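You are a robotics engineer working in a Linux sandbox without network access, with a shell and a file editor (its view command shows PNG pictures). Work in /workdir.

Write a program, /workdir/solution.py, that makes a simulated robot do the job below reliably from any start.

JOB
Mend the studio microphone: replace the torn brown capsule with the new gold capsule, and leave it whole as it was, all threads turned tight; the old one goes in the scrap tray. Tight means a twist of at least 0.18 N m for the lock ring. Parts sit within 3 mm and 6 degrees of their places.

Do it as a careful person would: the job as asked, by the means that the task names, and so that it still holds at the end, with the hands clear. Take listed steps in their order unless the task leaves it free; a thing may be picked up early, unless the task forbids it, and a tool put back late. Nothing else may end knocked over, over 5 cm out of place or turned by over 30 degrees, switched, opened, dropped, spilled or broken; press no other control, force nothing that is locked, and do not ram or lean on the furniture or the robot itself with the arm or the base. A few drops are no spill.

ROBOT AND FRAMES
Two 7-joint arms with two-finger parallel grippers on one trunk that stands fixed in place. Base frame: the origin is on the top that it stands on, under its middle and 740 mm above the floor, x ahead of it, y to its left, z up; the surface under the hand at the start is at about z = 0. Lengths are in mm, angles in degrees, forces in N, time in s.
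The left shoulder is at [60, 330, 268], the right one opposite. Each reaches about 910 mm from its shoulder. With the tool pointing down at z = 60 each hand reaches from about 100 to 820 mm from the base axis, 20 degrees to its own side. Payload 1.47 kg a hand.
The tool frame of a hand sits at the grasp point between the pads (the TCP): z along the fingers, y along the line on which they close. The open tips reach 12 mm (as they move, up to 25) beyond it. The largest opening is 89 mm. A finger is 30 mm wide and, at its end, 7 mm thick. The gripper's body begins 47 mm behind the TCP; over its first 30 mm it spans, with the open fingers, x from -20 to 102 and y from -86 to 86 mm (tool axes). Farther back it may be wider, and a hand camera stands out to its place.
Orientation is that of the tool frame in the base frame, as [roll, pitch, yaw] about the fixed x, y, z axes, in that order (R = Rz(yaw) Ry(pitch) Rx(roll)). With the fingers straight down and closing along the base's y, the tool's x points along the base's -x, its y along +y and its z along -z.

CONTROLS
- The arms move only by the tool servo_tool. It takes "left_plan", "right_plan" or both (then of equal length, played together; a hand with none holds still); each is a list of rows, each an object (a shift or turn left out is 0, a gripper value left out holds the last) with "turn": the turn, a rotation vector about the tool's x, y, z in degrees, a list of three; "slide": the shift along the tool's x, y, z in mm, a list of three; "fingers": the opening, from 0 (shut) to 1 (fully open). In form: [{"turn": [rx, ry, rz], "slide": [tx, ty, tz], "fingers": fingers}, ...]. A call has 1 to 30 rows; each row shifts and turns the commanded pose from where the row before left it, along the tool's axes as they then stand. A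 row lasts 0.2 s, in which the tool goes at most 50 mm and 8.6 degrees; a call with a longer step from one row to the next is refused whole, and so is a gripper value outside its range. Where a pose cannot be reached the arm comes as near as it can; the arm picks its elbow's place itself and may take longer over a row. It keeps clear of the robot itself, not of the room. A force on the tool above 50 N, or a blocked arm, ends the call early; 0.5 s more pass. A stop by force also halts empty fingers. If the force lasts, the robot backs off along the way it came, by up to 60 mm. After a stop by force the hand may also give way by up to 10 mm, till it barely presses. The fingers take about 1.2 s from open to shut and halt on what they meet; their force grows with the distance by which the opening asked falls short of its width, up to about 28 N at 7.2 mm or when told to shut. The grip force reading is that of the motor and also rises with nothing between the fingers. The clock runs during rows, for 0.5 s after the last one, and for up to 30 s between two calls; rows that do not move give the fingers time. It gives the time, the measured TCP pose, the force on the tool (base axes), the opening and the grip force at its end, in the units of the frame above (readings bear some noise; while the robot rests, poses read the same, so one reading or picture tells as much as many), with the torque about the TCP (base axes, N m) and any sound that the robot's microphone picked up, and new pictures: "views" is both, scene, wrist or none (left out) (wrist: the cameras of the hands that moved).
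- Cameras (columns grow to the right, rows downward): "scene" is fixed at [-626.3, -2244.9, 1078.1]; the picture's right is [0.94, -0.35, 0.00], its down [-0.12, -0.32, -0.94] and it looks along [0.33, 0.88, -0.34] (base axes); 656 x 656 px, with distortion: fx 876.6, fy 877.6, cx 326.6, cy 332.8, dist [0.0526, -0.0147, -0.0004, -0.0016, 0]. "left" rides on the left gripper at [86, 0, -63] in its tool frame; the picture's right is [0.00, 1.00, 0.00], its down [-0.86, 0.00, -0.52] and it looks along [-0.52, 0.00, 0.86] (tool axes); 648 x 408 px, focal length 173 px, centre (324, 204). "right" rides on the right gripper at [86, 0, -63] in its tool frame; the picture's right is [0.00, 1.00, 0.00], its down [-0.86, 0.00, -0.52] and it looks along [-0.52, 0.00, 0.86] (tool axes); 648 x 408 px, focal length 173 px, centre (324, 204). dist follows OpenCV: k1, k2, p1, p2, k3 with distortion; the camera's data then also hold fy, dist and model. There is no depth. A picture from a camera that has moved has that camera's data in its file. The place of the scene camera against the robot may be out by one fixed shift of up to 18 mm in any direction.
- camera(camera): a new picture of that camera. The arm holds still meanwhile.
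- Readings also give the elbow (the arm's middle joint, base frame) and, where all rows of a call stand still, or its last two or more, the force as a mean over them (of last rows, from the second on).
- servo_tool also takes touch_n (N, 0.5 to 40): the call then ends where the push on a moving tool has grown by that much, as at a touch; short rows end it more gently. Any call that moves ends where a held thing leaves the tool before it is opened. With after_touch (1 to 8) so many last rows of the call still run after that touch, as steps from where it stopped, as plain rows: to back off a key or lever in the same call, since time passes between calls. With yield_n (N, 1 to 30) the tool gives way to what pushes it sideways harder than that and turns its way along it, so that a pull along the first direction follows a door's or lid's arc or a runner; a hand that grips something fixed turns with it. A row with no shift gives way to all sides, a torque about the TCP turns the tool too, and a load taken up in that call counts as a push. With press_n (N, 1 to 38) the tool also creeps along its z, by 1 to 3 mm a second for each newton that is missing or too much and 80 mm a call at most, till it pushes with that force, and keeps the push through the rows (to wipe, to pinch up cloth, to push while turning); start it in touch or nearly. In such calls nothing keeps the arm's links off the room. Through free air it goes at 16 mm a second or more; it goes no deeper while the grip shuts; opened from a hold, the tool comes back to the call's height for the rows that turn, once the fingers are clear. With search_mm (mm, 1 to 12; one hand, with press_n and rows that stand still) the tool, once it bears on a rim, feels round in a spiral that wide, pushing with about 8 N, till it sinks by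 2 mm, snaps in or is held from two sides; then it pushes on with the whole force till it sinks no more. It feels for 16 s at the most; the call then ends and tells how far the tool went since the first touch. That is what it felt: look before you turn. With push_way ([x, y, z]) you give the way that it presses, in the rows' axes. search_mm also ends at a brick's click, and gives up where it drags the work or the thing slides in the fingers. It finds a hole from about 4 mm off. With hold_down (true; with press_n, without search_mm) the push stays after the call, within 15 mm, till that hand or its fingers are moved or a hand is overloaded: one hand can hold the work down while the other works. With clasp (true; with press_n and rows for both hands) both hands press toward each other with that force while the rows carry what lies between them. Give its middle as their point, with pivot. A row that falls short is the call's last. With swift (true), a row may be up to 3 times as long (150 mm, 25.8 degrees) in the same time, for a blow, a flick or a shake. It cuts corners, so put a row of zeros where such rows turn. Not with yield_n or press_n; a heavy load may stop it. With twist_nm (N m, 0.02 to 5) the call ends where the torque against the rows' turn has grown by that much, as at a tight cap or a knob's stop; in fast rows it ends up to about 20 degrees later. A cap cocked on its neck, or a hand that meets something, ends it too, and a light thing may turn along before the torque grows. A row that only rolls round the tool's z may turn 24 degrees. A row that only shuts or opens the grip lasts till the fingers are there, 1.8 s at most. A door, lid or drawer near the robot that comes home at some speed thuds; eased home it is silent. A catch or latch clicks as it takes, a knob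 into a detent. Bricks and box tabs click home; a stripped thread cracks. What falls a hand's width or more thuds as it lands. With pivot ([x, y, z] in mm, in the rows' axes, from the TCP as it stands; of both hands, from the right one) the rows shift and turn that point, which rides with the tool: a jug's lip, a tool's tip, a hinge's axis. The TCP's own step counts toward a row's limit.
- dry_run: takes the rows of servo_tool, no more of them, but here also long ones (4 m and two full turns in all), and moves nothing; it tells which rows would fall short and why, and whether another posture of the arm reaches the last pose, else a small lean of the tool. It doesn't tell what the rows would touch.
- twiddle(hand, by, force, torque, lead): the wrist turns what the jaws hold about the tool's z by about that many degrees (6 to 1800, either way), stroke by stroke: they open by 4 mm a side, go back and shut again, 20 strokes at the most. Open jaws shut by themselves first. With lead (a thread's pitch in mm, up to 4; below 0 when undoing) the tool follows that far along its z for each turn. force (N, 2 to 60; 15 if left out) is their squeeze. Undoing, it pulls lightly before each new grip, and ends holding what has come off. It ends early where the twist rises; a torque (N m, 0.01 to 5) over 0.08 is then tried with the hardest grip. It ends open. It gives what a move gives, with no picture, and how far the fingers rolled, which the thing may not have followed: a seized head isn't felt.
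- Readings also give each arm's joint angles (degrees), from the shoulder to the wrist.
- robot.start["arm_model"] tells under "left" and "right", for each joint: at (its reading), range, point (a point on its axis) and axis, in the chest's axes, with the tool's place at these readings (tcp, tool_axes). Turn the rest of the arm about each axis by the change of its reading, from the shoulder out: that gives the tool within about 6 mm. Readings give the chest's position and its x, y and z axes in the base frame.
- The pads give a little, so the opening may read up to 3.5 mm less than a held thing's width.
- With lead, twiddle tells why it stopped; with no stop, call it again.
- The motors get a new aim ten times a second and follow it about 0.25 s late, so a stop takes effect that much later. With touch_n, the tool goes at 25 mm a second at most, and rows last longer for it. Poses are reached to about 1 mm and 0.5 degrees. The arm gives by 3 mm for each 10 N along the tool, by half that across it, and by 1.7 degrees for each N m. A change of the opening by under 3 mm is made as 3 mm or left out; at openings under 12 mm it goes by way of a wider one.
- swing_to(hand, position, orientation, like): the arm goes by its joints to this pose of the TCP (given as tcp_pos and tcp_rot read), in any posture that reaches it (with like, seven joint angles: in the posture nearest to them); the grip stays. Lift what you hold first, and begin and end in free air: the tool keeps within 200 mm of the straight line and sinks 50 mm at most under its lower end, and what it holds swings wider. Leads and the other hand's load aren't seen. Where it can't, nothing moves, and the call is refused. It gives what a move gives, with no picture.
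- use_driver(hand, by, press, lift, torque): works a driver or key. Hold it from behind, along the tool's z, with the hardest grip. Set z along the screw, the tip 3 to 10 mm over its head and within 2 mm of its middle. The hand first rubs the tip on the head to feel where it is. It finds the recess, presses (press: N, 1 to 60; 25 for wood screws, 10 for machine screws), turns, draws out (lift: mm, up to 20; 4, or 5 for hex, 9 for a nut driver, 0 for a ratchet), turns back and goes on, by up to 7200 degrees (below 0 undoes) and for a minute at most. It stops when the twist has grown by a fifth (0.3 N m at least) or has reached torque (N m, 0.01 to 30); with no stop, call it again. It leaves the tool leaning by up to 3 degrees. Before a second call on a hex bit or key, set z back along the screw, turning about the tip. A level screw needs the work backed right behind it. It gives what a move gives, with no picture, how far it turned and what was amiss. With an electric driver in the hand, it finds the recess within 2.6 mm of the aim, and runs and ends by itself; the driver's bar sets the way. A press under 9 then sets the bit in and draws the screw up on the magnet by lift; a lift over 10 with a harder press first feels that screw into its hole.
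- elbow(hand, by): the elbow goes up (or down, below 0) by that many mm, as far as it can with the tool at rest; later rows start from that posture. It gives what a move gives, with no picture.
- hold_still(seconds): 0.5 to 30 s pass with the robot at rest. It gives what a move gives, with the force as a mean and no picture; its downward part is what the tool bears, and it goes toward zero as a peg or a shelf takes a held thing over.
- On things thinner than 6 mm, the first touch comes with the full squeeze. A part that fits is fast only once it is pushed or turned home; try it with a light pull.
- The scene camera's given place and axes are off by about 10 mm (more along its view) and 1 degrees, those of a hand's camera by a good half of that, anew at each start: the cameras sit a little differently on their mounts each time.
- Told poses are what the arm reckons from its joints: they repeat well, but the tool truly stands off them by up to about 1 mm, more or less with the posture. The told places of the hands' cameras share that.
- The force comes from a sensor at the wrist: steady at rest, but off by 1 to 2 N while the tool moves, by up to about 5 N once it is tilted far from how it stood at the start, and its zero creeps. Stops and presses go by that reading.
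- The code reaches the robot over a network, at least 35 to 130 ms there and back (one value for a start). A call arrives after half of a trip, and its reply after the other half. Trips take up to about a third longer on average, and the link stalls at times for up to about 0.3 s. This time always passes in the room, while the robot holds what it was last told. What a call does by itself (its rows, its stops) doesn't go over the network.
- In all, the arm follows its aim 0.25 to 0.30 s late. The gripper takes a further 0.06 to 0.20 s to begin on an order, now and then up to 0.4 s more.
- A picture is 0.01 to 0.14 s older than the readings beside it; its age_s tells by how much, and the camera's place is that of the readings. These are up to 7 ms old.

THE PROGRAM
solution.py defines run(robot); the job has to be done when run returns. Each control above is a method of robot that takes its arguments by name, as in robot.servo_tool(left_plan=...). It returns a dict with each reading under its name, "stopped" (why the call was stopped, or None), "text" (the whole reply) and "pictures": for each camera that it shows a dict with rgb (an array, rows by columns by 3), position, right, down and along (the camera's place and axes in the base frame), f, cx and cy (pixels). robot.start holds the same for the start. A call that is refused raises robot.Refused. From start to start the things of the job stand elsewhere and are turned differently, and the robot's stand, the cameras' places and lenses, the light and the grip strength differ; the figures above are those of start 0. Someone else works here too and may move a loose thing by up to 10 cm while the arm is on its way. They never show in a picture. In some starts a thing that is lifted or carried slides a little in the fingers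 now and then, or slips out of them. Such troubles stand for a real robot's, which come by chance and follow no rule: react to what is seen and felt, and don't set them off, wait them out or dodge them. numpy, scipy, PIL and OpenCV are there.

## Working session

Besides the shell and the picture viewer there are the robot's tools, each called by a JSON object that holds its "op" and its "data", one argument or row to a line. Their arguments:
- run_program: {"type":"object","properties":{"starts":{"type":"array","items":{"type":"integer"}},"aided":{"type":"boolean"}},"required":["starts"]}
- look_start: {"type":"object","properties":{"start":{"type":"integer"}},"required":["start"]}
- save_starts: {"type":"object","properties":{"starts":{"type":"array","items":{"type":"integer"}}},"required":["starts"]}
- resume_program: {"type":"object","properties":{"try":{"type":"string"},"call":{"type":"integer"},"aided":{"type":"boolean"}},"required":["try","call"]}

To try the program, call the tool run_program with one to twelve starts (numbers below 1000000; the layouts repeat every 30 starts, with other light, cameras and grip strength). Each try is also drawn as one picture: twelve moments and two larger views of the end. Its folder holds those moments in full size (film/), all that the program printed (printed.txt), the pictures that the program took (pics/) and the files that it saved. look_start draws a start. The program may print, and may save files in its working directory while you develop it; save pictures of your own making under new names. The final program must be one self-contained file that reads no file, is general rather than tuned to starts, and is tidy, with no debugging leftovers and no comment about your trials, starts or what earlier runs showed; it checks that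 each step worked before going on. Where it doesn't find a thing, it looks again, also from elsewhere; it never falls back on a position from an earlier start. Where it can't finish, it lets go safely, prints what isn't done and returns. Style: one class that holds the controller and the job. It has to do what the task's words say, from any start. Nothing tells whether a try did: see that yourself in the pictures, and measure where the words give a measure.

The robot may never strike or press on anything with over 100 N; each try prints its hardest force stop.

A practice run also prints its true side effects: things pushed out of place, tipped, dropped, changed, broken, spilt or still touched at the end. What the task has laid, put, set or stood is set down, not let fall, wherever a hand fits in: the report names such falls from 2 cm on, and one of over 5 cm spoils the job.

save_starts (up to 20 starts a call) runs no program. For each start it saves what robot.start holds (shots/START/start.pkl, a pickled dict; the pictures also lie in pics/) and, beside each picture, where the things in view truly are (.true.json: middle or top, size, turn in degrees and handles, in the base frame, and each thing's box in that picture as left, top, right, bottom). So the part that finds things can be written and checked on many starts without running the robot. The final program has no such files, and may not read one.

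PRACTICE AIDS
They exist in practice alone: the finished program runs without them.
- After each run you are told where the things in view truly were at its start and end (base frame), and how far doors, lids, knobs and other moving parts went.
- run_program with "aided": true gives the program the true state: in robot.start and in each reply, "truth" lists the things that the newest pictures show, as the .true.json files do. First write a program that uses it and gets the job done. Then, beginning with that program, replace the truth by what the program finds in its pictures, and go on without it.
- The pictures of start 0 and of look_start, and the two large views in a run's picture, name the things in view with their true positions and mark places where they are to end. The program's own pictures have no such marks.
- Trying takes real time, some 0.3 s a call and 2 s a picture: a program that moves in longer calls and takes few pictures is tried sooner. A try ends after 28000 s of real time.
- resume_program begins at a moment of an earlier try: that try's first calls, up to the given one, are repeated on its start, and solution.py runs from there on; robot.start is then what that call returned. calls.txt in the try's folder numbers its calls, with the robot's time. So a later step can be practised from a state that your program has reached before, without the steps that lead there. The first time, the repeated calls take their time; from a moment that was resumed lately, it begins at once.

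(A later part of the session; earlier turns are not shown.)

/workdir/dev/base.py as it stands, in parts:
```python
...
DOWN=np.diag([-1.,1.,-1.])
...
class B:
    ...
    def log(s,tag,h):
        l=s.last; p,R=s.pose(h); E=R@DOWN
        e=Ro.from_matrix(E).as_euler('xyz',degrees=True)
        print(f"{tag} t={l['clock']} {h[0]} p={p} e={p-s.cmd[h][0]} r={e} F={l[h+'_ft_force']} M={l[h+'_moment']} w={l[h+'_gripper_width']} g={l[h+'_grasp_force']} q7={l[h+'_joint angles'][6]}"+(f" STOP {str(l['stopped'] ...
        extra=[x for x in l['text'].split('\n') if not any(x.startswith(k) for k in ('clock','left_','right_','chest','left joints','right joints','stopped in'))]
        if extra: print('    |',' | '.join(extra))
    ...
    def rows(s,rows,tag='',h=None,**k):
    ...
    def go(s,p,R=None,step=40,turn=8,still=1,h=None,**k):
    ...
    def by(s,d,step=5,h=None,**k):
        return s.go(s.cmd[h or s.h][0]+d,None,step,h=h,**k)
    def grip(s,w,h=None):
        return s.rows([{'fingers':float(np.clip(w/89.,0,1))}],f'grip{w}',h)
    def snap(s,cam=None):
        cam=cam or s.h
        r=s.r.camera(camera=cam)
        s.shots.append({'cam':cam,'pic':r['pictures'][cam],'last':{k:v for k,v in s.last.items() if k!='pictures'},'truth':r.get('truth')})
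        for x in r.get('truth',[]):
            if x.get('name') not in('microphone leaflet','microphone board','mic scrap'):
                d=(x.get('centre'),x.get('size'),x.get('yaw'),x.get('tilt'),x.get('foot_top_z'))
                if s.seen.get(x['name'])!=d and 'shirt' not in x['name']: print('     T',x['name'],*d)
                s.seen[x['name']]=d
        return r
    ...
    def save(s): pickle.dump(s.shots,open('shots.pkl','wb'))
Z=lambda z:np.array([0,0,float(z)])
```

```bash
cd /workdir && cat runs/014_start8/printed.txt | sed -e 's/ r p=/ /' -e 's/ q7=.*//' -e 's/\[ */[/g' -e 's/  */ /g' | cut -c1-150
```

```text
grip0 t=224.7 [326.2 210.8 62.3] e=[0. -0.1 -0.1] r=[0.1 0.1 -0.3] F=[0.1, 0.1, 0.6] M=[0.0, 0.01, 0.0] w=27.7 g=27.6
go t=226.7 [326.3 210.3 77.4] e=[0.1 -0.6 0. ] r=[0.1 0.1 -0.3] F=[-0.1, 0.1, -0.2] M=[-0.01, -0.01, 0.0] w=27.7 g=27.5
go t=228.7 [326.1 210.5 247.3] e=[-0.1 -0.4 -0.1] r=[0. 0.1 -0.3] F=[0.3, 0.2, 0.0] M=[-0.03, 0.04, 0.0] w=27.7 g=28.4
go t=230.5 [306.3 80.5 249.6] e=[0.1 -0.4 -0.4] r=[0. 0.1 -0.3] F=[0.1, 0.1, 0.2] M=[-0.01, 0.0, 0.01] w=27.7 g=28.1
go t=232.1 [306.3 80.6 211.1] e=[0.1 -0.3 0.1] r=[0. 0. -0.3] F=[0.0, 0.3, 0.2] M=[-0.05, 0.0, 0.0] w=27.7 g=27.7
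 T inner screen [210.0, 60.0, 40.0] [37.0, 37.0, 56.0] -110.0 0 [12.0, 68.0]
 T head basket [307.0, -50.0, 45.0] [49.0, 49.0, 66.0] -90.0 0 [12.0, 78.0]
 T windscreen [215.0, -130.0, 49.0] [58.0, 58.0, 73.0] -89.0 0 [12.0, 85.0]
 T new gold capsule [305.0, 80.0, 192.0] [28.0, 8.0, 43.0] -90.0 1 [171.0, 214.0]
 T lock ring [216.0, -29.0, 20.0] [58.0, 58.0, 16.0] 57.0 0 [12.0, 28.0]
 T torn brown capsule [380.0, -113.0, 20.0] [28.0, 8.0, 43.0] -101.0 90 [16.0, 24.0]
 T studio microphone [305.0, 80.0, 90.0] [120.0, 120.0, 156.0] -90.0 0 [12.0, 168.0]
 T scrap tray [380.0, -110.0, 23.0] [100.0, 85.0, 22.0] -90.0 0 [12.0, 34.0]
go t=234.3 [306. 80.6 202.5] e=[-0.2 -0.3 0.5] r=[0. 0.1 -0.3] F=[-0.3, -0.6, 0.2] M=[-0.03, 0.02, 0.0] w=27.7 g=28.1
 T new gold capsule [305.0, 80.0, 184.0] [28.0, 8.0, 43.0] -90.0 1 [162.0, 206.0]
grip36 t=235.6 [306.1 80.6 202.5] e=[-0.1 -0.3 0.5] r=[0. 0.1 -0.3] F=[0.2, 0.2, 0.4] M=[-0.03, 0.02, -0.01] w=36.1 g=0.1
go t=237.2 [305.7 79.9 232.5] e=[0.7 -0.1 0.5] r=[0. 0.1 -0.3] F=[0.0, 0.2, 0.1] M=[-0.03, 0.0, 0.0] w=36.1 g=0.2
grip0 t=238.6 [305.7 79.9 232.5] e=[0.7 -0.1 0.5] r=[0. 0.1 -0.3] F=[0.2, 0.3, 0.1] M=[-0.04, 0.02, 0.0] w=0.0 g=22.8
 T new gold capsule [305.0, 80.0, 182.0] [28.0, 8.0, 43.0] -90.0 0 [161.0, 204.0]
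go t=239.9 [305.5 79.9 230.4] e=[0.5 -0.1 0.9] r=[0. 0.1 -0.3] F=[0.1, 0.3, 0.1] M=[-0.04, 0.01, 0.0] w=0.0 g=22.4
go t=241.9 [305.6 79.8 227.7] e=[0.6 -0.2 0.7] r=[0. 0.1 -0.3] F=[0.3, 0.4, 2.1] M=[-0.03, 0.0, 0.0] w=0.0 g=21.9
go t=243.1 [305.9 80.3 227.5] e=[0.8 0.2 3. ] r=[0.1 -0.1 -0.3] F=[-0.3, -0.6, 5.7] M=[-0.03, -0.01, 0.0] w=0.0 g=22.3
go t=244.3 [305.9 80.6 227.5] e=[0.8 0.6 5.5] r=[0.2 -0.2 -0.4] F=[-0.5, -2.2, 10.5] M=[-0.09, 0.02, 0.01] w=0.0 g=22.0
go t=245.5 [306. 80.4 227.4] e=[1.1 1.1 7.9] r=[0.3 -0.3 -0.3] F=[-1.0, -2.0, 13.1] M=[-0.1, 0.0, 0.0] w=0.0 g=21.3
go t=246.7 [305.9 80.2 227.3] e=[1.4 2. 10.3] r=[0.5 -0.4 -0.3] F=[-0.4, -1.3, 15.7] M=[-0.09, 0.0, 0.0] w=0.0 g=22.0
go t=247.9 [306.5 80. 226.9] e=[2.4 3. 12.4] r=[0.7 -0.5 -0.3] F=[-1.0, -0.9, 19.6] M=[-0.09, 0.01, 0.0] w=0.0 g=22.3
go t=249.2 [306.2 79.7 226.9] e=[2.7 3.8 14.9] r=[0.9 -0.7 -0.4] F=[0.2, -0.1, 22.0] M=[-0.05, -0.01, 0.0] w=0.0 g=22.6
go t=250.3 [305.9 79.5 226.2] e=[2.8 4.4 16.7] r=[1. -0.8 -0.3] F=[-0.6, -0.4, 24.9] M=[-0.08, 0.0, 0.01] w=0.0 g=22.3
 | heard: snap
 T new gold capsule [305.0, 80.0, 181.0] [28.0, 8.0, 43.0] -90.0 1 [159.0, 202.0]
go t=252.6 [305.3 80.6 233.9] e=[0.3 0.6 -1.1] r=[0. 0.1 -0.3] F=[0.2, 0.2, 0.0] M=[-0.03, 0.03, 0.0] w=0.0 g=22.2
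grip40 t=254.2 [305.5 80.4 234.8] e=[0.5 0.4 -0.2] r=[0. 0.1 -0.3] F=[0.1, 0.2, 0.0] M=[-0.04, 0.01, 0.0] w=40.0 g=0.0
 T new gold capsule [305.0, 80.0, 181.0] [28.0, 8.0, 43.0] -90.0 0 [159.0, 202.0]
go t=256.1 [305.3 80.2 199.8] e=[0.3 0.2 -0.2] r=[0. 0.1 -0.3] F=[0.1, 0.2, 0.3] M=[-0.04, 0.01, 0.0] w=40.0 g=0.1
grip0 t=257.5 [305.4 79.8 200. ] e=[0.4 -0.2 -0. ] r=[0. 0.1 -0.3] F=[-0.3, -1.5, 1.1] M=[-0.08, -0.02, 0.0] w=27.7 g=28.3
go t=258.7 [305.4 79.7 200. ] e=[0.4 -0.3 -1.5] r=[0. 0.1 -0.3] F=[0.5, 0.7, -2.3] M=[-0.06, -0.02, 0.0] w=27.7 g=27.6
go t=259.9 [305.4 79.8 200. ] e=[0.2 -0.4 -3. ] r=[0. 0.2 -0.4] F=[-2.0, -0.7, -7.1] M=[-0.01, 0.0, -0.04] w=27.7 g=27.7
go t=261.1 [305.4 79.8 200. ] e=[0. 0. 0.] r=[0. 0.1 -0.4] F=[-1.8, -1.7, 0.2] M=[-0.12, 0.08, -0.02] w=27.7 g=27.8
grip55 t=262.4 [306. 80.4 199.9] e=[0.6 0.6 -0.1] r=[0. 0.1 -0.4] F=[0.1, 0.3, 0.4] M=[-0.04, 0.02, 0.0] w=54.9 g=0.0
go t=263.6 [305.5 80.6 269.9] e=[0.5 0.6 -0.1] r=[0. 0.1 -0.4] F=[0.2, 0.3, 0.2] M=[-0.05, 0.01, 0.0] w=54.9 g=0.1
go t=265.8 [211. 61. 270.6] e=[1. 1. 0.6] r=[-0.1 -0.3 -19.6] F=[0.1, 0.2, 0.0] M=[-0.03, 0.02, 0.0] w=54.9 g=0.1
go t=267.4 [210.6 60.4 120.4] e=[0.6 0.4 0.4] r=[-0.2 -0.2 -19.6] F=[0.2, 0.3, 0.4] M=[-0.04, 0.02, 0.0] w=54.9 g=0.1
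go t=268.8 [209.9 59.8 59.8] e=[-0.1 -0.2 -0.2] r=[-0.2 -0.2 -19.6] F=[0.2, 0.1, 0.2] M=[-0.02, 0.02, 0.0] w=54.9 g=0.1
grip0 t=270.2 [210. 59.9 60. ] e=[-0. -0.1 0. ] r=[-0.2 -0.2 -20. ] F=[0.1, 0.0, 0.7] M=[-0.01, 0.03, 0.0] w=36.7 g=28.7
go t=272.6 [211. 60.8 280.6] e=[1. 0.8 0.6] r=[-0.2 -0.2 -20. ] F=[0.0, 0.2, 0.0] M=[-0.03, -0.01, 0.0] w=36.7 g=27.6
go t=274.1 [305.9 81. 280. ] e=[0.9 1. -0. ] r=[-0. -0.2 0.2] F=[-0.2, 0.2, 0.1] M=[-0.04, -0.02, -0.01] w=36.7 g=27.4
go t=275.5 [305.6 80.7 255.5] e=[0.6 0.7 0.5] r=[-0.2 -0.1 0.1] F=[0.2, 0.1, 0.3] M=[-0.01, 0.03, 0.0] w=36.7 g=28.1
 T inner screen [305.0, 81.0, 236.0] [37.0, 37.0, 56.0] -90.0 0 [207.0, 264.0]
go t=278.1 [305.8 80.9 215. ] e=[0.8 0.9 0. ] r=[-0.2 -0.1 0.1] F=[0.0, 0.2, 0.3] M=[-0.03, -0.01, 0.01] w=36.7 g=27.8
 T inner screen [305.0, 81.0, 195.0] [37.0, 37.0, 56.0] -90.0 0 [167.0, 223.0]
go t=279.4 [305.7 80.7 212.7] e=[0.7 0.7 0.7] r=[-0.2 -0.1 0.1] F=[-0.2, 0.3, 0.5] M=[-0.04, -0.04, 0.0] w=36.7 g=28.1
go t=280.6 [305.8 80.8 209.1] e=[0.8 0.8 0.1] r=[-0.2 -0.1 0.1] F=[0.0, 0.2, 0.2] M=[-0.03, -0.01, 0.0] w=36.7 g=28.1
go t=281.8 [305.8 80.9 205.9] e=[0.8 0.9 -0.1] r=[-0.2 -0.1 0.1] F=[0.0, 0.2, 0.3] M=[-0.03, 0.0, 0.0] w=36.7 g=28.0
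go t=283.0 [305.7 80.7 203.7] e=[0.7 0.7 0.7] r=[-0.2 -0.1 0.1] F=[0.0, 0.2, 0.1] M=[-0.03, 0.0, 0.0] w=36.7 g=28.2
go t=284.2 [305.6 80.4 200.4] e=[0.6 0.4 0.4] r=[-0.3 -0.1 0.1] F=[-0.2, -0.9, -0.2] M=[-0.05, 0.03, 0.0] w=36.7 g=27.5
go t=285.4 [305.6 80.4 200. ] e=[0.6 0.4 3. ] r=[-0.2 -0.2 0.1] F=[-1.8, -2.8, 5.1] M=[-0.12, -0.01, 0.0] w=36.7 g=27.3
 T inner screen [305.0, 80.0, 180.0] [37.0, 37.0, 56.0] -90.0 0 [152.0, 208.0]
grip60 t=287.1 [305.6 80.3 200. ] e=[0.6 0.3 3. ] r=[-0.2 -0.1 0.1] F=[-0.1, 0.2, 0.3] M=[-0.03, -0.01, 0.0] w=59.6 g=0.0
go t=288.6 [305.9 81. 280.6] e=[0.9 1. 0.6] r=[-0.2 -0.1 0.1] F=[-0.2, 0.0, 0.2] M=[0.01, -0.04, -0.01] w=59.6 g=0.1
go t=290.2 [308.1 -49.1 280.9] e=[1.1 0.9 0.9] r=[-0.1 -0.1 0.1] F=[0.1, 0.1, 0.1] M=[-0.02, 0.02, 0.0] w=59.6 g=0.0
go t=291.8 [307.7 -49.6 130.7] e=[0.7 0.4 0.7] r=[-0.2 -0.1 0.1] F=[-0.1, 0.1, 0.2] M=[0.0, -0.03, 0.0] w=59.6 g=0.0
go t=293.5 [307.7 -49.7 63.2] e=[0.7 0.3 0.2] r=[-0.2 -0.1 0.1] F=[0.0, 0.1, 0.4] M=[-0.02, 0.0, 0.0] w=59.6 g=0.2
grip0 t=294.9 [307.7 -49.8 63.3] e=[0.7 0.2 0.3] r=[-0.2 -0.1 0.1] F=[0.1, 0.4, 0.7] M=[-0.01, -0.01, 0.0] w=41.7 g=27.4
go t=297.3 [308.2 -49.7 291.2] e=[1.2 0.3 1.2] r=[-0.2 -0.1 0.1] F=[0.0, 0.2, -0.2] M=[-0.03, 0.0, 0.0] w=41.7 g=28.0
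go t=298.9 [305.9 81.1 290.6] e=[0.9 1.1 0.6] r=[-0.2 -0.1 0.1] F=[-0.2, 0.1, -0.2] M=[-0.01, -0.03, -0.01] w=41.7 g=28.1
go t=300.3 [306. 80.8 266.5] e=[1. 0.8 0.5] r=[-0.2 -0.1 0.1] F=[0.0, 0.1, -0.2] M=[-0.01, 0.0, 0.0] w=41.7 g=27.9
 T head basket [305.0, 81.0, 248.0] [49.0, 49.0, 66.0] -90.0 0 [215.0, 281.0]
go t=301.8 [305.8 80.7 261.4] e=[0.8 0.7 0.4] r=[-0.2 -0.1 0.1] F=[0.0, 0.3, -0.2] M=[-0.05, -0.01, 0.0] w=41.7 g=27.9
go t=303.2 [305.8 80.9 256.3] e=[0.8 0.9 0.3] r=[-0.2 -0.1 0.1] F=[-0.1, 0.2, -0.3] M=[-0.03, -0.02, 0.0] w=41.7 g=28.0
go t=304.6 [305.8 80.9 251.5] e=[0.8 0.9 0.5] r=[-0.2 -0.1 0.1] F=[-0.1, 0.1, -0.2] M=[-0.01, -0.02, 0.0] w=41.7 g=27.7
go t=306.0 [306.1 80.8 246.5] e=[1.1 0.8 0.5] r=[-0.2 -0.1 0.1] F=[0.0, 0.2, 0.0] M=[-0.03, -0.01, 0.0] w=41.7 g=28.8
go t=307.4 [306. 81. 241.6] e=[1. 1. 0.6] r=[-0.2 -0.1 0.1] F=[0.0, 0.0, -0.1] M=[0.0, -0.01, 0.0] w=41.7 g=27.7
go t=308.8 [306.1 81. 236.8] e=[1.1 1. 0.8] r=[-0.2 -0.1 0.1] F=[-0.1, 0.2, 0.0] M=[-0.02, -0.03, 0.0] w=41.7 g=27.7
go t=310.2 [305.6 80.7 231.2] e=[0.6 0.7 0.2] r=[-0.2 -0.1 0.1] F=[-0.3, -0.1, 0.1] M=[0.02, -0.04, 0.0] w=41.7 g=27.7
go t=311.6 [305.6 80.9 226.4] e=[0.6 0.9 0.4] r=[-0.2 -0.1 0.1] F=[-0.1, -0.2, 0.0] M=[0.03, -0.02, 0.0] w=41.7 g=27.4
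go t=313.0 [305.6 81. 221.9] e=[0.6 1. 0.9] r=[-0.2 -0.1 0.1] F=[0.0, 0.1, -0.3] M=[-0.01, 0.0, 0.0] w=41.7 g=27.8
go t=314.4 [305.7 80.7 216.6] e=[0.7 0.7 0.6] r=[-0.2 -0.1 0.1] F=[-0.1, 0.0, -0.1] M=[0.0, -0.01, 0.0] w=41.7 g=27.6
go t=315.9 [305.9 80.7 211.4] e=[0.9 0.7 0.4] r=[-0.2 -0.1 0.1] F=[0.1, -0.1, -0.1] M=[0.02, 0.01, 0.0] w=41.7 g=28.0
go t=317.2 [305.6 80.8 206.3] e=[0.6 0.8 0.3] r=[-0.2 -0.1 0.1] F=[-0.1, 0.1, -0.1] M=[-0.02, -0.02, 0.0] w=41.7 g=28.1
go t=318.7 [306.1 81.2 203.2] e=[1.1 1.2 2.2] r=[-0.2 -0.1 0.1] F=[0.1, 0.4, 2.9] M=[-0.01, 0.0, 0.0] w=41.7 g=28.4
go t=320.1 [306.1 81.3 203.2] e=[1.1 1.2 7.2] r=[-0.2 -0.2 0.1] F=[-1.7, -3.7, 12.7] M=[-0.12, 0.12, -0.01] w=41.7 g=28.0
 T inner screen [305.0, 81.0, 180.0] [37.0, 37.0, 56.0] -90.0 0 [152.0, 208.0]
 T head basket [305.0, 81.0, 185.0] [49.0, 49.0, 66.0] -90.0 0 [152.0, 218.0]
grip70 t=322.0 [306. 81.1 203.2] e=[1. 1. 7.2] r=[-0.2 -0.1 0.1] F=[-0.1, -0.1, 0.4] M=[0.02, -0.02, 0.0] w=69.7 g=0.1
 T inner screen [305.0, 80.0, 180.0] [37.0, 37.0, 56.0] -90.0 0 [152.0, 208.0]
go t=323.4 [305.7 80.7 280.7] e=[0.7 0.7 0.7] r=[-0.2 -0.1 0.1] F=[-0.1, 0.1, -0.1] M=[-0.01, -0.02, 0.0] w=69.7 g=0.0
go t=325.0 [216.9 -28.4 280.6] e=[0.9 0.6 0.6] r=[-0.2 -0.1 0.1] F=[-0.1, 0.2, 0.1] M=[-0.03, -0.02, 0.0] w=69.7 g=0.2
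go t=326.6 [216.6 -28.6 130.7] e=[0.6 0.4 0.7] r=[-0.3 -0.1 0.1] F=[0.1, 0.0, 0.3] M=[0.0, 0.0, 0.0] w=69.7 g=0.1
go t=328.5 [216. -29.2 40.5] e=[-0. -0.2 0.5] r=[-0.3 -0.1 0.1] F=[-0.1, 0.1, 0.2] M=[-0.02, -0.03, 0.0] w=69.7 g=0.1
grip0 t=330.5 [216.4 -29. 40.7] e=[0.4 -0. 0.7] r=[-0.2 -0.1 0.1] F=[0.0, -0.2, 0.6] M=[0.01, 0.0, 0.0] w=57.7 g=26.8
go t=332.9 [216.4 -28.5 281.4] e=[0.4 0.5 1.4] r=[-0.3 -0.1 0.1] F=[0.1, 0.4, -0.1] M=[-0.06, 0.0, -0.01] w=57.7 g=26.5
go t=334.5 [306. 80.9 280.1] e=[1. 0.9 0.1] r=[-0.2 -0.1 0.1] F=[-0.1, 0.0, -0.1] M=[-0.01, -0.02, 0.0] w=57.7 g=27.0
go t=335.9 [305.6 81.1 252.5] e=[0.6 1.1 0.5] r=[-0.2 -0.1 0.1] F=[-0.1, 0.1, 0.1] M=[-0.02, -0.02, 0.0] w=57.7 g=27.1
 T lock ring [305.0, 81.0, 232.0] [58.0, 58.0, 16.0] 57.0 0 [224.0, 240.0]
go t=337.4 [305.7 81.2 246.7] e=[0.7 1.2 0.7] r=[-0.2 -0.1 0.1] F=[-0.1, 0.4, 0.0] M=[-0.06, -0.02, 0.0] w=57.7 g=26.6
go t=338.8 [305.7 81.2 240.6] e=[0.7 1.2 0.6] r=[-0.3 0. 0.1] F=[0.1, 0.1, 0.0] M=[-0.02, 0.01, 0.0] w=57.7 g=27.0
go t=340.2 [305.8 81.3 235. ] e=[0.8 1.3 1. ] r=[-0.2 -0.1 0.1] F=[-0.1, 0.0, 0.0] M=[-0.01, -0.02, 0.0] w=57.7 g=26.5
go t=341.6 [305.6 81.2 228.4] e=[0.6 1.2 0.4] r=[-0.3 0. 0.1] F=[-0.3, 0.0, 0.1] M=[0.0, -0.04, 0.0] w=57.7 g=26.8
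go t=343.0 [305.5 81. 223. ] e=[0.5 1. 1. ] r=[-0.2 -0.1 0.1] F=[-0.1, 0.1, 0.1] M=[-0.02, -0.02, -0.01] w=57.7 g=27.2
go t=344.4 [305.8 81.1 216.2] e=[0.8 1.1 0.2] r=[-0.3 0. 0.1] F=[-0.1, 0.0, 0.2] M=[0.0, -0.03, 0.0] w=57.7 g=27.0
go t=345.8 [305.8 81.2 210.5] e=[0.8 1.2 0.5] r=[-0.3 -0.1 0.1] F=[-0.1, 0.2, 0.1] M=[-0.03, -0.02, 0.0] w=57.7 g=27.1
go t=347.2 [305.7 81. 204.5] e=[0.7 1. 0.5] r=[-0.3 -0.1 0.1] F=[0.0, -0.1, 0.1] M=[0.01, -0.01, 0.0] w=57.7 g=26.8
go t=348.6 [305.9 81. 198.6] e=[0.9 1. 0.6] r=[-0.2 -0.1 0.1] F=[0.0, 0.0, 0.0] M=[0.0, -0.01, 0.0] w=57.7 g=27.3
go t=350.0 [305.8 81. 192.6] e=[0.8 1. 0.6] r=[-0.3 -0.1 0.1] F=[0.1, -0.1, 0.0] M=[0.02, 0.01, 0.0] w=57.7 g=27.3
go t=351.4 [305.7 81. 186.6] e=[0.7 1. 0.6] r=[-0.2 -0.1 0.1] F=[0.0, 0.4, 0.2] M=[-0.06, -0.01, 0.0] w=57.7 g=27.0
go t=352.6 [305.8 81. 184.7] e=[0.8 1. 0.7] r=[-0.2 -0.1 0.1] F=[-0.2, 0.2, 0.1] M=[-0.03, -0.03, 0.0] w=57.7 g=27.1
go t=353.8 [305.8 81.1 182.6] e=[0.8 1.1 0.6] r=[-0.2 -0.1 0.1] F=[-0.2, 0.1, 0.1] M=[-0.02, -0.03, 0.0] w=57.7 g=27.2
go t=355.1 [306. 81.1 180.5] e=[1. 1.1 0.5] r=[-0.2 -0.1 0.1] F=[0.0, 0.1, 0.2] M=[-0.02, 0.0, 0.0] w=57.7 g=27.1
go t=356.3 [306.1 81. 180. ] e=[1.1 1. 2. ] r=[-0.4 0. 0.1] F=[-0.7, -1.3, 3.3] M=[-0.12, 0.04, -0.01] w=57.7 g=27.0
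 T lock ring [305.0, 81.0, 159.0] [58.0, 58.0, 16.0] 57.0 0 [151.0, 168.0]
```

```bash
cd /workdir && python - <<'E'
s=open('dev/base.py').read()
old=s[s.index('        print(f"{tag} t='):s.index('        extra=')]
new='''        f=lambda v,n=1:','.join(f'{x:.{n}f}' for x in v)
        if s.quiet and not l['stopped'] and 'heard' not in l['text']: return
        print(f"{tag} {h[0]} {f(p)} e {f(p-s.cmd[h][0])} r {f(e)} F {f(l[h+'_ft_force'])} M {f(l[h+'_moment'],2)} w {l[h+'_gripper_width']} g {l[h+'_grasp_force']:.0f}"+(f" STOP {str(l['stopped'])[:110]}" if l['stopped'] else ''))
'''
s=s.replace(old,new).replace("s.h=h\n","s.h=h; s.quiet=False\n",1)
s=s.replace("print('     T',x['name'],*d)","print('  T',x['name'],*d) if x['name'] in s.seen else None")
open('dev/base.py','w').write(s)
E
tail -1 runs/014_start8/calls.txt
cat > dev/e12.py <<'E'
def run(robot):
    b=B(robot); M=np.array([305,80,0.])
    try:
        b.snap(); b.grip(66); b.snap(); b.snap('scene')
        b.go(M+Z(178)); b.grip(0); b.snap()
        b.by(Z(-1.5),step=1,still=2); b.snap()
        for k in range(10):
            for i in range(2):
                r=b.rows([{'turn':[0,0,10],'slide':[0,0,2/36]}]*9+[{}]*2,'t',twist_nm=0.15); b.snap()
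                if r['stopped']: return
            b.quiet=True
            b.grip(66)
            b.rows([{'turn':[0,0,-20]}]*9+[{}],'back')
            b.go(M+Z(174),DOWN); b.grip(0); b.quiet=False; b.by(Z(-1),still=2)
    finally: b.save()
E
cat dev/base.py dev/e12.py > solution.py
```

```text
284 356.3 s camera
```

{"op": "resume_program", "data": {
  "try": "014_start8",
  "call": 284,
  "aided": true
}}

```text
start 8: the program ran to its end; ended at 427 s after 49 calls; force stops 0; side effects: mic basket is still touched; mic ring is still touched; picture: runs/015_start8/film.png
truly, at the start (base frame, mm): head basket middle [305.0, 80.0, 185.0], turned -90.0 degrees; windscreen middle [305.0, 80.0, 199.0], turned -90.0 degrees; new gold capsule middle [325.0, 210.0, 44.0], turned -90.0 degrees; lock ring middle [305.0, 80.0, 151.0], turned -90.0 degrees; mic scrap top [380.0, -110.0, 16.0], turned -90.0 degrees; microphone leaflet middle [577.0, 280.0, 133.0], turned -87.0 degrees; studio microphone middle [305.0, 80.0, 90.0], turned -90.0 degrees; scrap tray middle [380.0, -110.0, 23.0], turned -90.0 degrees; microphone board middle [305.0, 80.0, 16.0], turned -90.0 degrees
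truly, at the end (base frame, mm): inner screen middle [305.0, 81.0, 180.0], turned -88.0 degrees; head basket middle [305.0, 80.0, 185.0], turned 125.0 degrees; windscreen middle [215.0, -130.0, 49.0], turned -89.0 degrees; new gold capsule middle [305.0, 80.0, 181.0], turned -88.0 degrees; lock ring middle [305.0, 80.0, 152.0], turned -127.0 degrees; torn brown capsule middle [380.0, -113.0, 20.0], turned -101.0 degrees; mic scrap top [380.0, -110.0, 16.0], turned -90.0 degrees; studio microphone middle [305.0, 80.0, 90.0], turned -90.0 degrees; microphone board middle [305.0, 80.0, 16.0], turned -90.0 degrees; scrap tray middle [380.0, -110.0, 23.0], turned -90.0 degrees; microphone leaflet middle [577.0, 280.0, 133.0], turned -87.0 degrees
 [305.0, 80.0, 155.0] [58.0, 58.0, 16.0] 142.0 0 [147.0, 163.0]
t r 304.5,80.1,172.7 e -0.5,0.1,0.7 r 0.1,-0.1,-179.7 F -2.7,-3.3,5.6 M 0.00,0.03,0.02 w 57.1 g 27
  T lock ring [305.0, 80.0, 155.0] [58.0, 58.0, 16.0] 53.0 0 [147.0, 163.0]
go r 305.4,80.0,172.7 e 0.4,0.0,-0.3 r 0.2,0.1,0.2 F -0.8,-0.8,2.6 M -0.02,-0.05,0.00 w 57.1 g 27
t r 305.0,79.7,172.2 e 0.0,-0.3,-0.3 r 0.2,0.1,-89.9 F -1.0,-0.7,2.9 M -0.05,0.00,0.03 w 57.1 g 27
  T inner screen [305.0, 80.0, 180.0] [37.0, 37.0, 56.0] -89.0 0 [152.0, 208.0]
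  T head basket [305.0, 80.0, 185.0] [49.0, 49.0, 66.0] 78.0 0 [152.0, 218.0]
  T lock ring [305.0, 80.0, 154.0] [58.0, 58.0, 16.0] -37.0 0 [146.0, 162.0]
t r 304.6,80.2,171.6 e -0.4,0.2,-0.4 r 0.1,0.1,179.8 F -1.5,-1.2,4.7 M -0.06,0.00,-0.01 w 57.1 g 27
  T inner screen [305.0, 81.0, 180.0] [37.0, 37.0, 56.0] -89.0 0 [152.0, 208.0]
  T lock ring [305.0, 80.0, 154.0] [58.0, 58.0, 16.0] -127.0 0 [146.0, 162.0]
go r 305.1,80.1,171.7 e 0.1,0.1,-1.3 r 0.4,0.0,-0.1 F -0.6,-0.7,2.7 M -0.04,0.00,0.00 w 57.1 g 27
t r 305.1,80.3,171.3 e 0.1,0.3,-1.2 r 0.3,0.1,-90.2 F -1.0,-0.6,3.2 M -0.04,-0.05,0.07 w 57.1 g 27
  T inner screen [305.0, 81.0, 180.0] [37.0, 37.0, 56.0] -88.0 0 [152.0, 208.0]
  T head basket [305.0, 80.0, 185.0] [49.0, 49.0, 66.0] -177.0 0 [152.0, 218.0]
  T lock ring [305.0, 80.0, 153.0] [58.0, 58.0, 16.0] 143.0 0 [145.0, 161.0]
t r 305.3,80.3,171.1 e 0.3,0.3,-0.9 r 0.1,0.0,179.9 F -1.0,-1.2,5.2 M -0.02,-0.05,0.16 w 57.1 g 27
  T inner screen [305.0, 80.0, 180.0] [37.0, 37.0, 56.0] -88.0 0 [152.0, 208.0]
  T head basket [305.0, 80.0, 185.0] [49.0, 49.0, 66.0] 93.0 0 [152.0, 218.0]
  T lock ring [305.0, 80.0, 153.0] [58.0, 58.0, 16.0] 53.0 0 [145.0, 161.0]
go r 305.2,80.2,171.8 e 0.2,0.2,-1.2 r 0.3,0.0,0.0 F -0.5,-0.3,2.6 M 0.05,-0.01,-0.03 w 57.1 g 27
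t r 305.2,80.4,171.4 e 0.2,0.4,-1.1 r 0.4,0.0,-89.8 F -0.9,-1.7,5.0 M -0.03,0.05,0.05 w 57.1 g 27
  T inner screen [305.0, 81.0, 180.0] [37.0, 37.0, 56.0] -88.0 0 [152.0, 208.0]
  T head basket [305.0, 80.0, 185.0] [49.0, 49.0, 66.0] -145.0 0 [152.0, 218.0]
  T lock ring [305.0, 80.0, 152.0] [58.0, 58.0, 16.0] -37.0 0 [144.0, 160.0]
t r 305.4,80.4,171.2 e 0.0,0.0,0.0 r 0.1,0.2,-179.6 F 0.4,0.5,1.2 M -0.04,-0.04,-0.01 w 57.1 g 27 STOP stopped in row 10 (right hand): the torque grew by the amount asked; the commanded pose is now the measured on
  T head basket [305.0, 80.0, 185.0] [49.0, 49.0, 66.0] 125.0 0 [152.0, 218.0]
  T lock ring [305.0, 80.0, 152.0] [58.0, 58.0, 16.0] -127.0 0 [144.0, 160.0]
```

```bash
cd /workdir && head -40 runs/015_start8/printed.txt
```

```text
grip66 r 305.7,80.3,178.5 e 0.1,0.1,0.1 r -0.3,0.0,0.1 F 0.0,0.1,0.2 M -0.01,-0.01,0.00 w 66.4 g 0
  T head basket [305.0, 80.0, 185.0] [49.0, 49.0, 66.0] -90.0 0 [152.0, 218.0]
  T lock ring [305.0, 80.0, 157.0] [58.0, 58.0, 16.0] 53.0 0 [149.0, 165.0]
go r 305.6,80.2,178.4 e 0.6,0.2,0.4 r -0.3,0.0,0.1 F -0.1,0.3,0.3 M -0.04,-0.01,0.00 w 66.4 g 0
grip0 r 305.6,79.9,178.6 e 0.6,-0.1,0.6 r -0.4,0.0,0.1 F 0.0,0.0,0.4 M -0.02,-0.01,0.00 w 57.1 g 27
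go r 305.6,80.0,178.5 e 0.6,0.0,2.0 r -0.4,0.0,0.1 F -1.1,-1.7,4.6 M -0.06,0.02,0.00 w 57.1 g 28
t r 305.0,79.2,178.1 e -0.0,-0.8,2.1 r -0.4,-0.3,-89.6 F -1.7,-5.0,6.0 M -0.10,0.29,0.02 w 57.1 g 28
  T head basket [305.0, 80.0, 185.0] [49.0, 49.0, 66.0] -91.0 0 [152.0, 218.0]
  T lock ring [305.0, 80.0, 156.0] [58.0, 58.0, 16.0] -37.0 0 [148.0, 164.0]
t r 304.5,80.0,177.3 e -0.5,0.0,1.8 r 0.1,-0.1,-179.8 F -3.2,-3.2,5.3 M -0.05,0.01,0.02 w 57.1 g 27
  T lock ring [305.0, 80.0, 156.0] [58.0, 58.0, 16.0] -127.0 0 [148.0, 164.0]
go r 305.7,79.9,173.8 e 0.7,-0.1,0.8 r -0.1,0.0,0.1 F -0.8,-0.8,3.1 M -0.01,-0.02,0.01 w 57.1 g 27
t r 305.1,79.4,173.2 e 0.1,-0.6,0.7 r 0.0,-0.2,-89.9 F -2.6,-5.2,6.1 M -0.06,0.00,0.03 w 57.1 g 27
  T lock ring [305.0, 80.0, 155.0] [58.0, 58.0, 16.0] 142.0 0 [147.0, 163.0]
t r 304.5,80.1,172.7 e -0.5,0.1,0.7 r 0.1,-0.1,-179.7 F -2.7,-3.3,5.6 M 0.00,0.03,0.02 w 57.1 g 27
  T lock ring [305.0, 80.0, 155.0] [58.0, 58.0, 16.0] 53.0 0 [147.0, 163.0]
go r 305.4,80.0,172.7 e 0.4,0.0,-0.3 r 0.2,0.1,0.2 F -0.8,-0.8,2.6 M -0.02,-0.05,0.00 w 57.1 g 27
t r 305.0,79.7,172.2 e 0.0,-0.3,-0.3 r 0.2,0.1,-89.9 F -1.0,-0.7,2.9 M -0.05,0.00,0.03 w 57.1 g 27
  T inner screen [305.0, 80.0, 180.0] [37.0, 37.0, 56.0] -89.0 0 [152.0, 208.0]
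  T head basket [305.0, 80.0, 185.0] [49.0, 49.0, 66.0] 78.0 0 [152.0, 218.0]
  T lock ring [305.0, 80.0, 154.0] [58.0, 58.0, 16.0] -37.0 0 [146.0, 162.0]
t r 304.6,80.2,171.6 e -0.4,0.2,-0.4 r 0.1,0.1,179.8 F -1.5,-1.2,4.7 M -0.06,0.00,-0.01 w 57.1 g 27
  T inner screen [305.0, 81.0, 180.0] [37.0, 37.0, 56.0] -89.0 0 [152.0, 208.0]
  T lock ring [305.0, 80.0, 154.0] [58.0, 58.0, 16.0] -127.0 0 [146.0, 162.0]
go r 305.1,80.1,171.7 e 0.1,0.1,-1.3 r 0.4,0.0,-0.1 F -0.6,-0.7,2.7 M -0.04,0.00,0.00 w 57.1 g 27
t r 305.1,80.3,171.3 e 0.1,0.3,-1.2 r 0.3,0.1,-90.2 F -1.0,-0.6,3.2 M -0.04,-0.05,0.07 w 57.1 g 27
  T inner screen [305.0, 81.0, 180.0] [37.0, 37.0, 56.0] -88.0 0 [152.0, 208.0]
  T head basket [305.0, 80.0, 185.0] [49.0, 49.0, 66.0] -177.0 0 [152.0, 218.0]
  T lock ring [305.0, 80.0, 153.0] [58.0, 58.0, 16.0] 143.0 0 [145.0, 161.0]
t r 305.3,80.3,171.1 e 0.3,0.3,-0.9 r 0.1,0.0,179.9 F -1.0,-1.2,5.2 M -0.02,-0.05,0.16 w 57.1 g 27
  T inner screen [305.0, 80.0, 180.0] [37.0, 37.0, 56.0] -88.0 0 [152.0, 208.0]
  T head basket [305.0, 80.0, 185.0] [49.0, 49.0, 66.0] 93.0 0 [152.0, 218.0]
  T lock ring [305.0, 80.0, 153.0] [58.0, 58.0, 16.0] 53.0 0 [145.0, 161.0]
go r 305.2,80.2,171.8 e 0.2,0.2,-1.2 r 0.3,0.0,0.0 F -0.5,-0.3,2.6 M 0.05,-0.01,-0.03 w 57.1 g 27
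t r 305.2,80.4,171.4 e 0.2,0.4,-1.1 r 0.4,0.0,-89.8 F -0.9,-1.7,5.0 M -0.03,0.05,0.05 w 57.1 g 27
  T inner screen [305.0, 81.0, 180.0] [37.0, 37.0, 56.0] -88.0 0 [152.0, 208.0]
  T head basket [305.0, 80.0, 185.0] [49.0, 49.0, 66.0] -145.0 0 [152.0, 218.0]
  T lock ring [305.0, 80.0, 152.0] [58.0, 58.0, 16.0] -37.0 0 [144.0, 160.0]
t r 305.4,80.4,171.2 e 0.0,0.0,0.0 r 0.1,0.2,-179.6 F 0.4,0.5,1.2 M -0.04,-0.04,-0.01 w 57.1 g 27 STOP stopped in row 10 (right hand): the torque grew by the amount asked; the commanded pose is now the measured on
  T head basket [305.0, 80.0, 185.0] [49.0, 49.0, 66.0] 125.0 0 [152.0, 218.0]
```

```bash
cd /workdir && tail -1 runs/015_start8/calls.txt
cat > dev/e13.py <<'E'
def run(robot):
    b=B(robot); M=np.array([305,80,0.])
    try:
        b.snap(); b.quiet=True
        for k in range(3):
            b.quiet=True
            b.grip(66); b.by(Z(2.5) if k==0 else Z(0))
            b.rows([{'turn':[0,0,-20]}]*9+[{}],'back')
            b.go(M+Z(174.5),DOWN); b.grip(0); b.quiet=False
            for i in range(18):
                r=b.rows([{'turn':[0,0,5],'slide':[0,0,2/72]}]*2+[{}]*2,'t'); 
                if abs(r['right_moment'][2])>0.06: b.snap()
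                if abs(r['right_moment'][2])>0.5 or 'heard' in r['text']:
                    b.snap()
                    for j in range(6): b.rows([{'turn':[0,0,-1.5]}]+[{}]*2,'t'); b.snap()
                    return
    finally: b.save()
E
cat dev/base.py dev/e13.py > solution.py
```

```text
333 427.0 s camera
```

{"op": "resume_program", "data": {
  "try": "015_start8",
  "call": 333,
  "aided": true
}}

```text
start 8: the program ran to its end; ended at 479 s after 44 calls; force stops 0; side effects: mic ring is still touched; picture: runs/016_start8/film.png
truly, at the start (base frame, mm): head basket middle [305.0, 80.0, 185.0], turned -90.0 degrees; windscreen middle [305.0, 80.0, 199.0], turned -90.0 degrees; new gold capsule middle [325.0, 210.0, 44.0], turned -90.0 degrees; lock ring middle [305.0, 80.0, 151.0], turned -90.0 degrees; mic scrap top [380.0, -110.0, 16.0], turned -90.0 degrees; microphone leaflet middle [577.0, 280.0, 133.0], turned -87.0 degrees; studio microphone middle [305.0, 80.0, 90.0], turned -90.0 degrees; scrap tray middle [380.0, -110.0, 23.0], turned -90.0 degrees; microphone board middle [305.0, 80.0, 16.0], turned -90.0 degrees
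truly, at the end (base frame, mm): head basket middle [305.0, 80.0, 185.0], turned 125.0 degrees; windscreen middle [215.0, -130.0, 49.0], turned -89.0 degrees; lock ring middle [305.0, 80.0, 151.0], turned 44.0 degrees; torn brown capsule middle [380.0, -113.0, 20.0], turned -101.0 degrees; mic scrap top [380.0, -110.0, 16.0], turned -90.0 degrees; studio microphone middle [305.0, 80.0, 90.0], turned -90.0 degrees; microphone board middle [305.0, 80.0, 16.0], turned -90.0 degrees; scrap tray middle [380.0, -110.0, 23.0], turned -90.0 degrees; microphone leaflet middle [577.0, 280.0, 133.0], turned -87.0 degrees
,80.4,174.6 e -0.2,0.4,0.2 r 0.1,-0.2,-9.9 F 0.1,0.3,0.3 M 0.00,0.00,-0.03 w 57.1 g 28
t r 304.9,80.4,174.6 e -0.1,0.4,0.2 r 0.1,-0.2,-19.9 F -0.1,0.4,0.3 M -0.01,-0.02,-0.01 w 57.1 g 27
t r 304.9,80.5,174.5 e -0.1,0.5,0.2 r 0.1,-0.2,-30.0 F -0.1,0.5,0.3 M -0.03,-0.05,-0.03 w 57.1 g 27
t r 305.0,80.6,174.5 e 0.0,0.6,0.2 r 0.1,-0.2,-39.8 F -0.1,0.0,0.4 M 0.01,-0.04,0.02 w 57.1 g 28
t r 305.0,80.6,174.4 e 0.0,0.6,0.2 r 0.1,-0.2,-49.9 F 0.1,0.3,0.3 M -0.01,0.02,-0.03 w 57.1 g 27
t r 305.1,80.7,174.3 e 0.1,0.7,0.1 r 0.1,-0.2,-60.1 F 0.1,0.1,0.4 M 0.02,0.00,0.01 w 57.1 g 27
t r 305.2,80.7,174.3 e 0.2,0.7,0.2 r 0.1,-0.1,-69.9 F 0.0,0.0,0.4 M -0.02,-0.03,-0.03 w 57.1 g 27
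t r 305.2,80.7,174.2 e 0.2,0.7,0.1 r 0.1,-0.1,-79.8 F 0.3,0.1,0.5 M -0.01,0.00,0.00 w 57.1 g 27
t r 305.3,80.6,174.2 e 0.3,0.6,0.2 r 0.1,-0.1,-90.1 F 1.7,2.0,0.2 M 0.01,0.01,0.03 w 57.1 g 27
t r 305.3,80.6,174.1 e 0.3,0.6,0.2 r 0.1,0.1,-100.1 F 2.3,2.2,0.3 M 0.02,0.03,0.02 w 57.1 g 27
t r 305.3,80.5,174.1 e 0.3,0.5,0.2 r 0.1,0.2,-110.0 F 2.4,1.9,0.1 M -0.01,-0.02,0.03 w 57.1 g 27
t r 305.3,80.6,174.0 e 0.3,0.6,0.2 r -0.0,-0.1,-119.7 F 0.4,0.5,0.1 M -0.04,-0.12,-0.03 w 57.1 g 27
t r 305.3,80.4,174.0 e 0.3,0.4,0.2 r 0.1,0.0,-130.0 F 2.4,3.3,0.3 M -0.01,-0.06,0.03 w 57.1 g 27
t r 305.2,80.3,173.9 e 0.2,0.3,0.2 r 0.1,0.1,-139.9 F 2.5,3.3,0.4 M -0.01,-0.04,0.03 w 57.1 g 27
t r 305.2,80.3,173.9 e 0.2,0.3,0.2 r 0.1,0.1,-150.1 F 0.2,0.6,0.4 M -0.04,-0.04,-0.02 w 57.1 g 27
t r 305.2,80.2,173.8 e 0.2,0.2,0.2 r 0.1,0.1,-160.0 F 0.3,0.5,0.1 M 0.03,-0.04,-0.03 w 57.1 g 27
t r 305.2,80.2,173.8 e 0.2,0.2,0.2 r 0.0,0.1,-169.9 F 0.4,1.3,-2.9 M 0.03,-0.05,0.02 w 57.1 g 27
t r 305.2,80.1,173.7 e 0.2,0.1,0.2 r 0.0,0.1,-179.7 F 0.4,0.9,-3.4 M 0.01,-0.03,-0.01 w 57.1 g 27
t r 304.8,80.3,175.5 e -0.2,0.3,1.1 r 0.2,0.0,-9.1 F 0.3,-0.5,0.6 M 0.00,-0.02,0.51 w 57.1 g 27
  T lock ring [305.0, 80.0, 151.0] [58.0, 58.0, 16.0] 44.0 0 [143.0, 159.0]
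t r 304.8,80.3,175.5 e -0.2,0.3,1.1 r 0.2,0.0,-9.1 F -0.3,0.4,0.4 M 0.00,-0.01,-0.26 w 57.1 g 27
t r 305.0,80.3,175.8 e 0.0,0.3,1.4 r 0.2,0.0,-7.4 F 0.2,0.3,1.2 M -0.03,0.00,-0.27 w 56.8 g 27
t r 304.4,79.9,175.8 e -0.6,-0.1,1.4 r 0.1,0.0,-5.6 F -0.9,-0.8,3.1 M -0.03,0.02,-0.13 w 56.3 g 27
t r 304.1,80.0,175.9 e -0.9,0.0,1.5 r 0.1,0.0,-4.2 F -0.8,-0.7,3.0 M -0.04,0.02,-0.14 w 56.3 g 25
t r 304.0,80.3,176.1 e -1.0,0.3,1.7 r -0.0,0.1,-2.6 F -1.1,-0.7,3.3 M -0.07,0.01,-0.11 w 56.0 g 24
t r 304.4,80.3,176.1 e -0.6,0.3,1.7 r -0.0,0.1,-1.6 F -1.8,-2.2,3.8 M -0.04,0.02,-0.28 w 55.7 g 24
```

```bash
cd /workdir && head -40 runs/016_start8/printed.txt | cut -c1-130
```

```text
t r 304.8,80.4,174.6 e -0.2,0.4,0.2 r 0.1,-0.2,-9.9 F 0.1,0.3,0.3 M 0.00,0.00,-0.03 w 57.1 g 28
t r 304.9,80.4,174.6 e -0.1,0.4,0.2 r 0.1,-0.2,-19.9 F -0.1,0.4,0.3 M -0.01,-0.02,-0.01 w 57.1 g 27
t r 304.9,80.5,174.5 e -0.1,0.5,0.2 r 0.1,-0.2,-30.0 F -0.1,0.5,0.3 M -0.03,-0.05,-0.03 w 57.1 g 27
t r 305.0,80.6,174.5 e 0.0,0.6,0.2 r 0.1,-0.2,-39.8 F -0.1,0.0,0.4 M 0.01,-0.04,0.02 w 57.1 g 28
t r 305.0,80.6,174.4 e 0.0,0.6,0.2 r 0.1,-0.2,-49.9 F 0.1,0.3,0.3 M -0.01,0.02,-0.03 w 57.1 g 27
t r 305.1,80.7,174.3 e 0.1,0.7,0.1 r 0.1,-0.2,-60.1 F 0.1,0.1,0.4 M 0.02,0.00,0.01 w 57.1 g 27
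t r 305.2,80.7,174.3 e 0.2,0.7,0.2 r 0.1,-0.1,-69.9 F 0.0,0.0,0.4 M -0.02,-0.03,-0.03 w 57.1 g 27
t r 305.2,80.7,174.2 e 0.2,0.7,0.1 r 0.1,-0.1,-79.8 F 0.3,0.1,0.5 M -0.01,0.00,0.00 w 57.1 g 27
t r 305.3,80.6,174.2 e 0.3,0.6,0.2 r 0.1,-0.1,-90.1 F 1.7,2.0,0.2 M 0.01,0.01,0.03 w 57.1 g 27
t r 305.3,80.6,174.1 e 0.3,0.6,0.2 r 0.1,0.1,-100.1 F 2.3,2.2,0.3 M 0.02,0.03,0.02 w 57.1 g 27
t r 305.3,80.5,174.1 e 0.3,0.5,0.2 r 0.1,0.2,-110.0 F 2.4,1.9,0.1 M -0.01,-0.02,0.03 w 57.1 g 27
t r 305.3,80.6,174.0 e 0.3,0.6,0.2 r -0.0,-0.1,-119.7 F 0.4,0.5,0.1 M -0.04,-0.12,-0.03 w 57.1 g 27
t r 305.3,80.4,174.0 e 0.3,0.4,0.2 r 0.1,0.0,-130.0 F 2.4,3.3,0.3 M -0.01,-0.06,0.03 w 57.1 g 27
t r 305.2,80.3,173.9 e 0.2,0.3,0.2 r 0.1,0.1,-139.9 F 2.5,3.3,0.4 M -0.01,-0.04,0.03 w 57.1 g 27
t r 305.2,80.3,173.9 e 0.2,0.3,0.2 r 0.1,0.1,-150.1 F 0.2,0.6,0.4 M -0.04,-0.04,-0.02 w 57.1 g 27
t r 305.2,80.2,173.8 e 0.2,0.2,0.2 r 0.1,0.1,-160.0 F 0.3,0.5,0.1 M 0.03,-0.04,-0.03 w 57.1 g 27
t r 305.2,80.2,173.8 e 0.2,0.2,0.2 r 0.0,0.1,-169.9 F 0.4,1.3,-2.9 M 0.03,-0.05,0.02 w 57.1 g 27
t r 305.2,80.1,173.7 e 0.2,0.1,0.2 r 0.0,0.1,-179.7 F 0.4,0.9,-3.4 M 0.01,-0.03,-0.01 w 57.1 g 27
t r 304.8,80.3,175.5 e -0.2,0.3,1.1 r 0.2,0.0,-9.1 F 0.3,-0.5,0.6 M 0.00,-0.02,0.51 w 57.1 g 27
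  T lock ring [305.0, 80.0, 151.0] [58.0, 58.0, 16.0] 44.0 0 [143.0, 159.0]
t r 304.8,80.3,175.5 e -0.2,0.3,1.1 r 0.2,0.0,-9.1 F -0.3,0.4,0.4 M 0.00,-0.01,-0.26 w 57.1 g 27
t r 305.0,80.3,175.8 e 0.0,0.3,1.4 r 0.2,0.0,-7.4 F 0.2,0.3,1.2 M -0.03,0.00,-0.27 w 56.8 g 27
t r 304.4,79.9,175.8 e -0.6,-0.1,1.4 r 0.1,0.0,-5.6 F -0.9,-0.8,3.1 M -0.03,0.02,-0.13 w 56.3 g 27
t r 304.1,80.0,175.9 e -0.9,0.0,1.5 r 0.1,0.0,-4.2 F -0.8,-0.7,3.0 M -0.04,0.02,-0.14 w 56.3 g 25
t r 304.0,80.3,176.1 e -1.0,0.3,1.7 r -0.0,0.1,-2.6 F -1.1,-0.7,3.3 M -0.07,0.01,-0.11 w 56.0 g 24
t r 304.4,80.3,176.1 e -0.6,0.3,1.7 r -0.0,0.1,-1.6 F -1.8,-2.2,3.8 M -0.04,0.02,-0.28 w 55.7 g 24
```

```bash
cd /workdir && tail -1 runs/016_start8/calls.txt
cat > dev/e14.py <<'E'
def run(robot):
    b=B(robot); M=np.array([305,80,0.])
    try:
        b.snap(); b.quiet=True
        b.grip(75); b.go(M+Z(290),DOWN); S=np.array([215,-130,0.])
        b.go(S+Z(290)); b.go(S+Z(140)); b.snap(); b.go(S+Z(55),step=20); b.quiet=False
        for w in (62,58,55,52,49,46,42): b.grip(w); b.snap()
        b.grip(62); b.grip(52)
        b.go(S+Z(290),step=30); b.snap(); b.go(M+Z(290)); b.go(M+Z(266),step=10); b.snap()
        for i in range(12):
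            r=b.by(Z(-5),step=2.5,still=2)
            if i%3==2: b.snap()
            if r['right_ft_force'][2]>5: break
        b.snap(); b.grip(75); b.snap(); b.go(M+Z(290)); b.snap(); b.grip(0); b.by(Z(-40),step=3,touch_n=2); b.snap(); b.go(M+Z(300)); b.grip(89); b.snap()
    finally: b.save()
E
cat dev/base.py dev/e14.py > solution.py
```

```text
377 479.4 s camera
```

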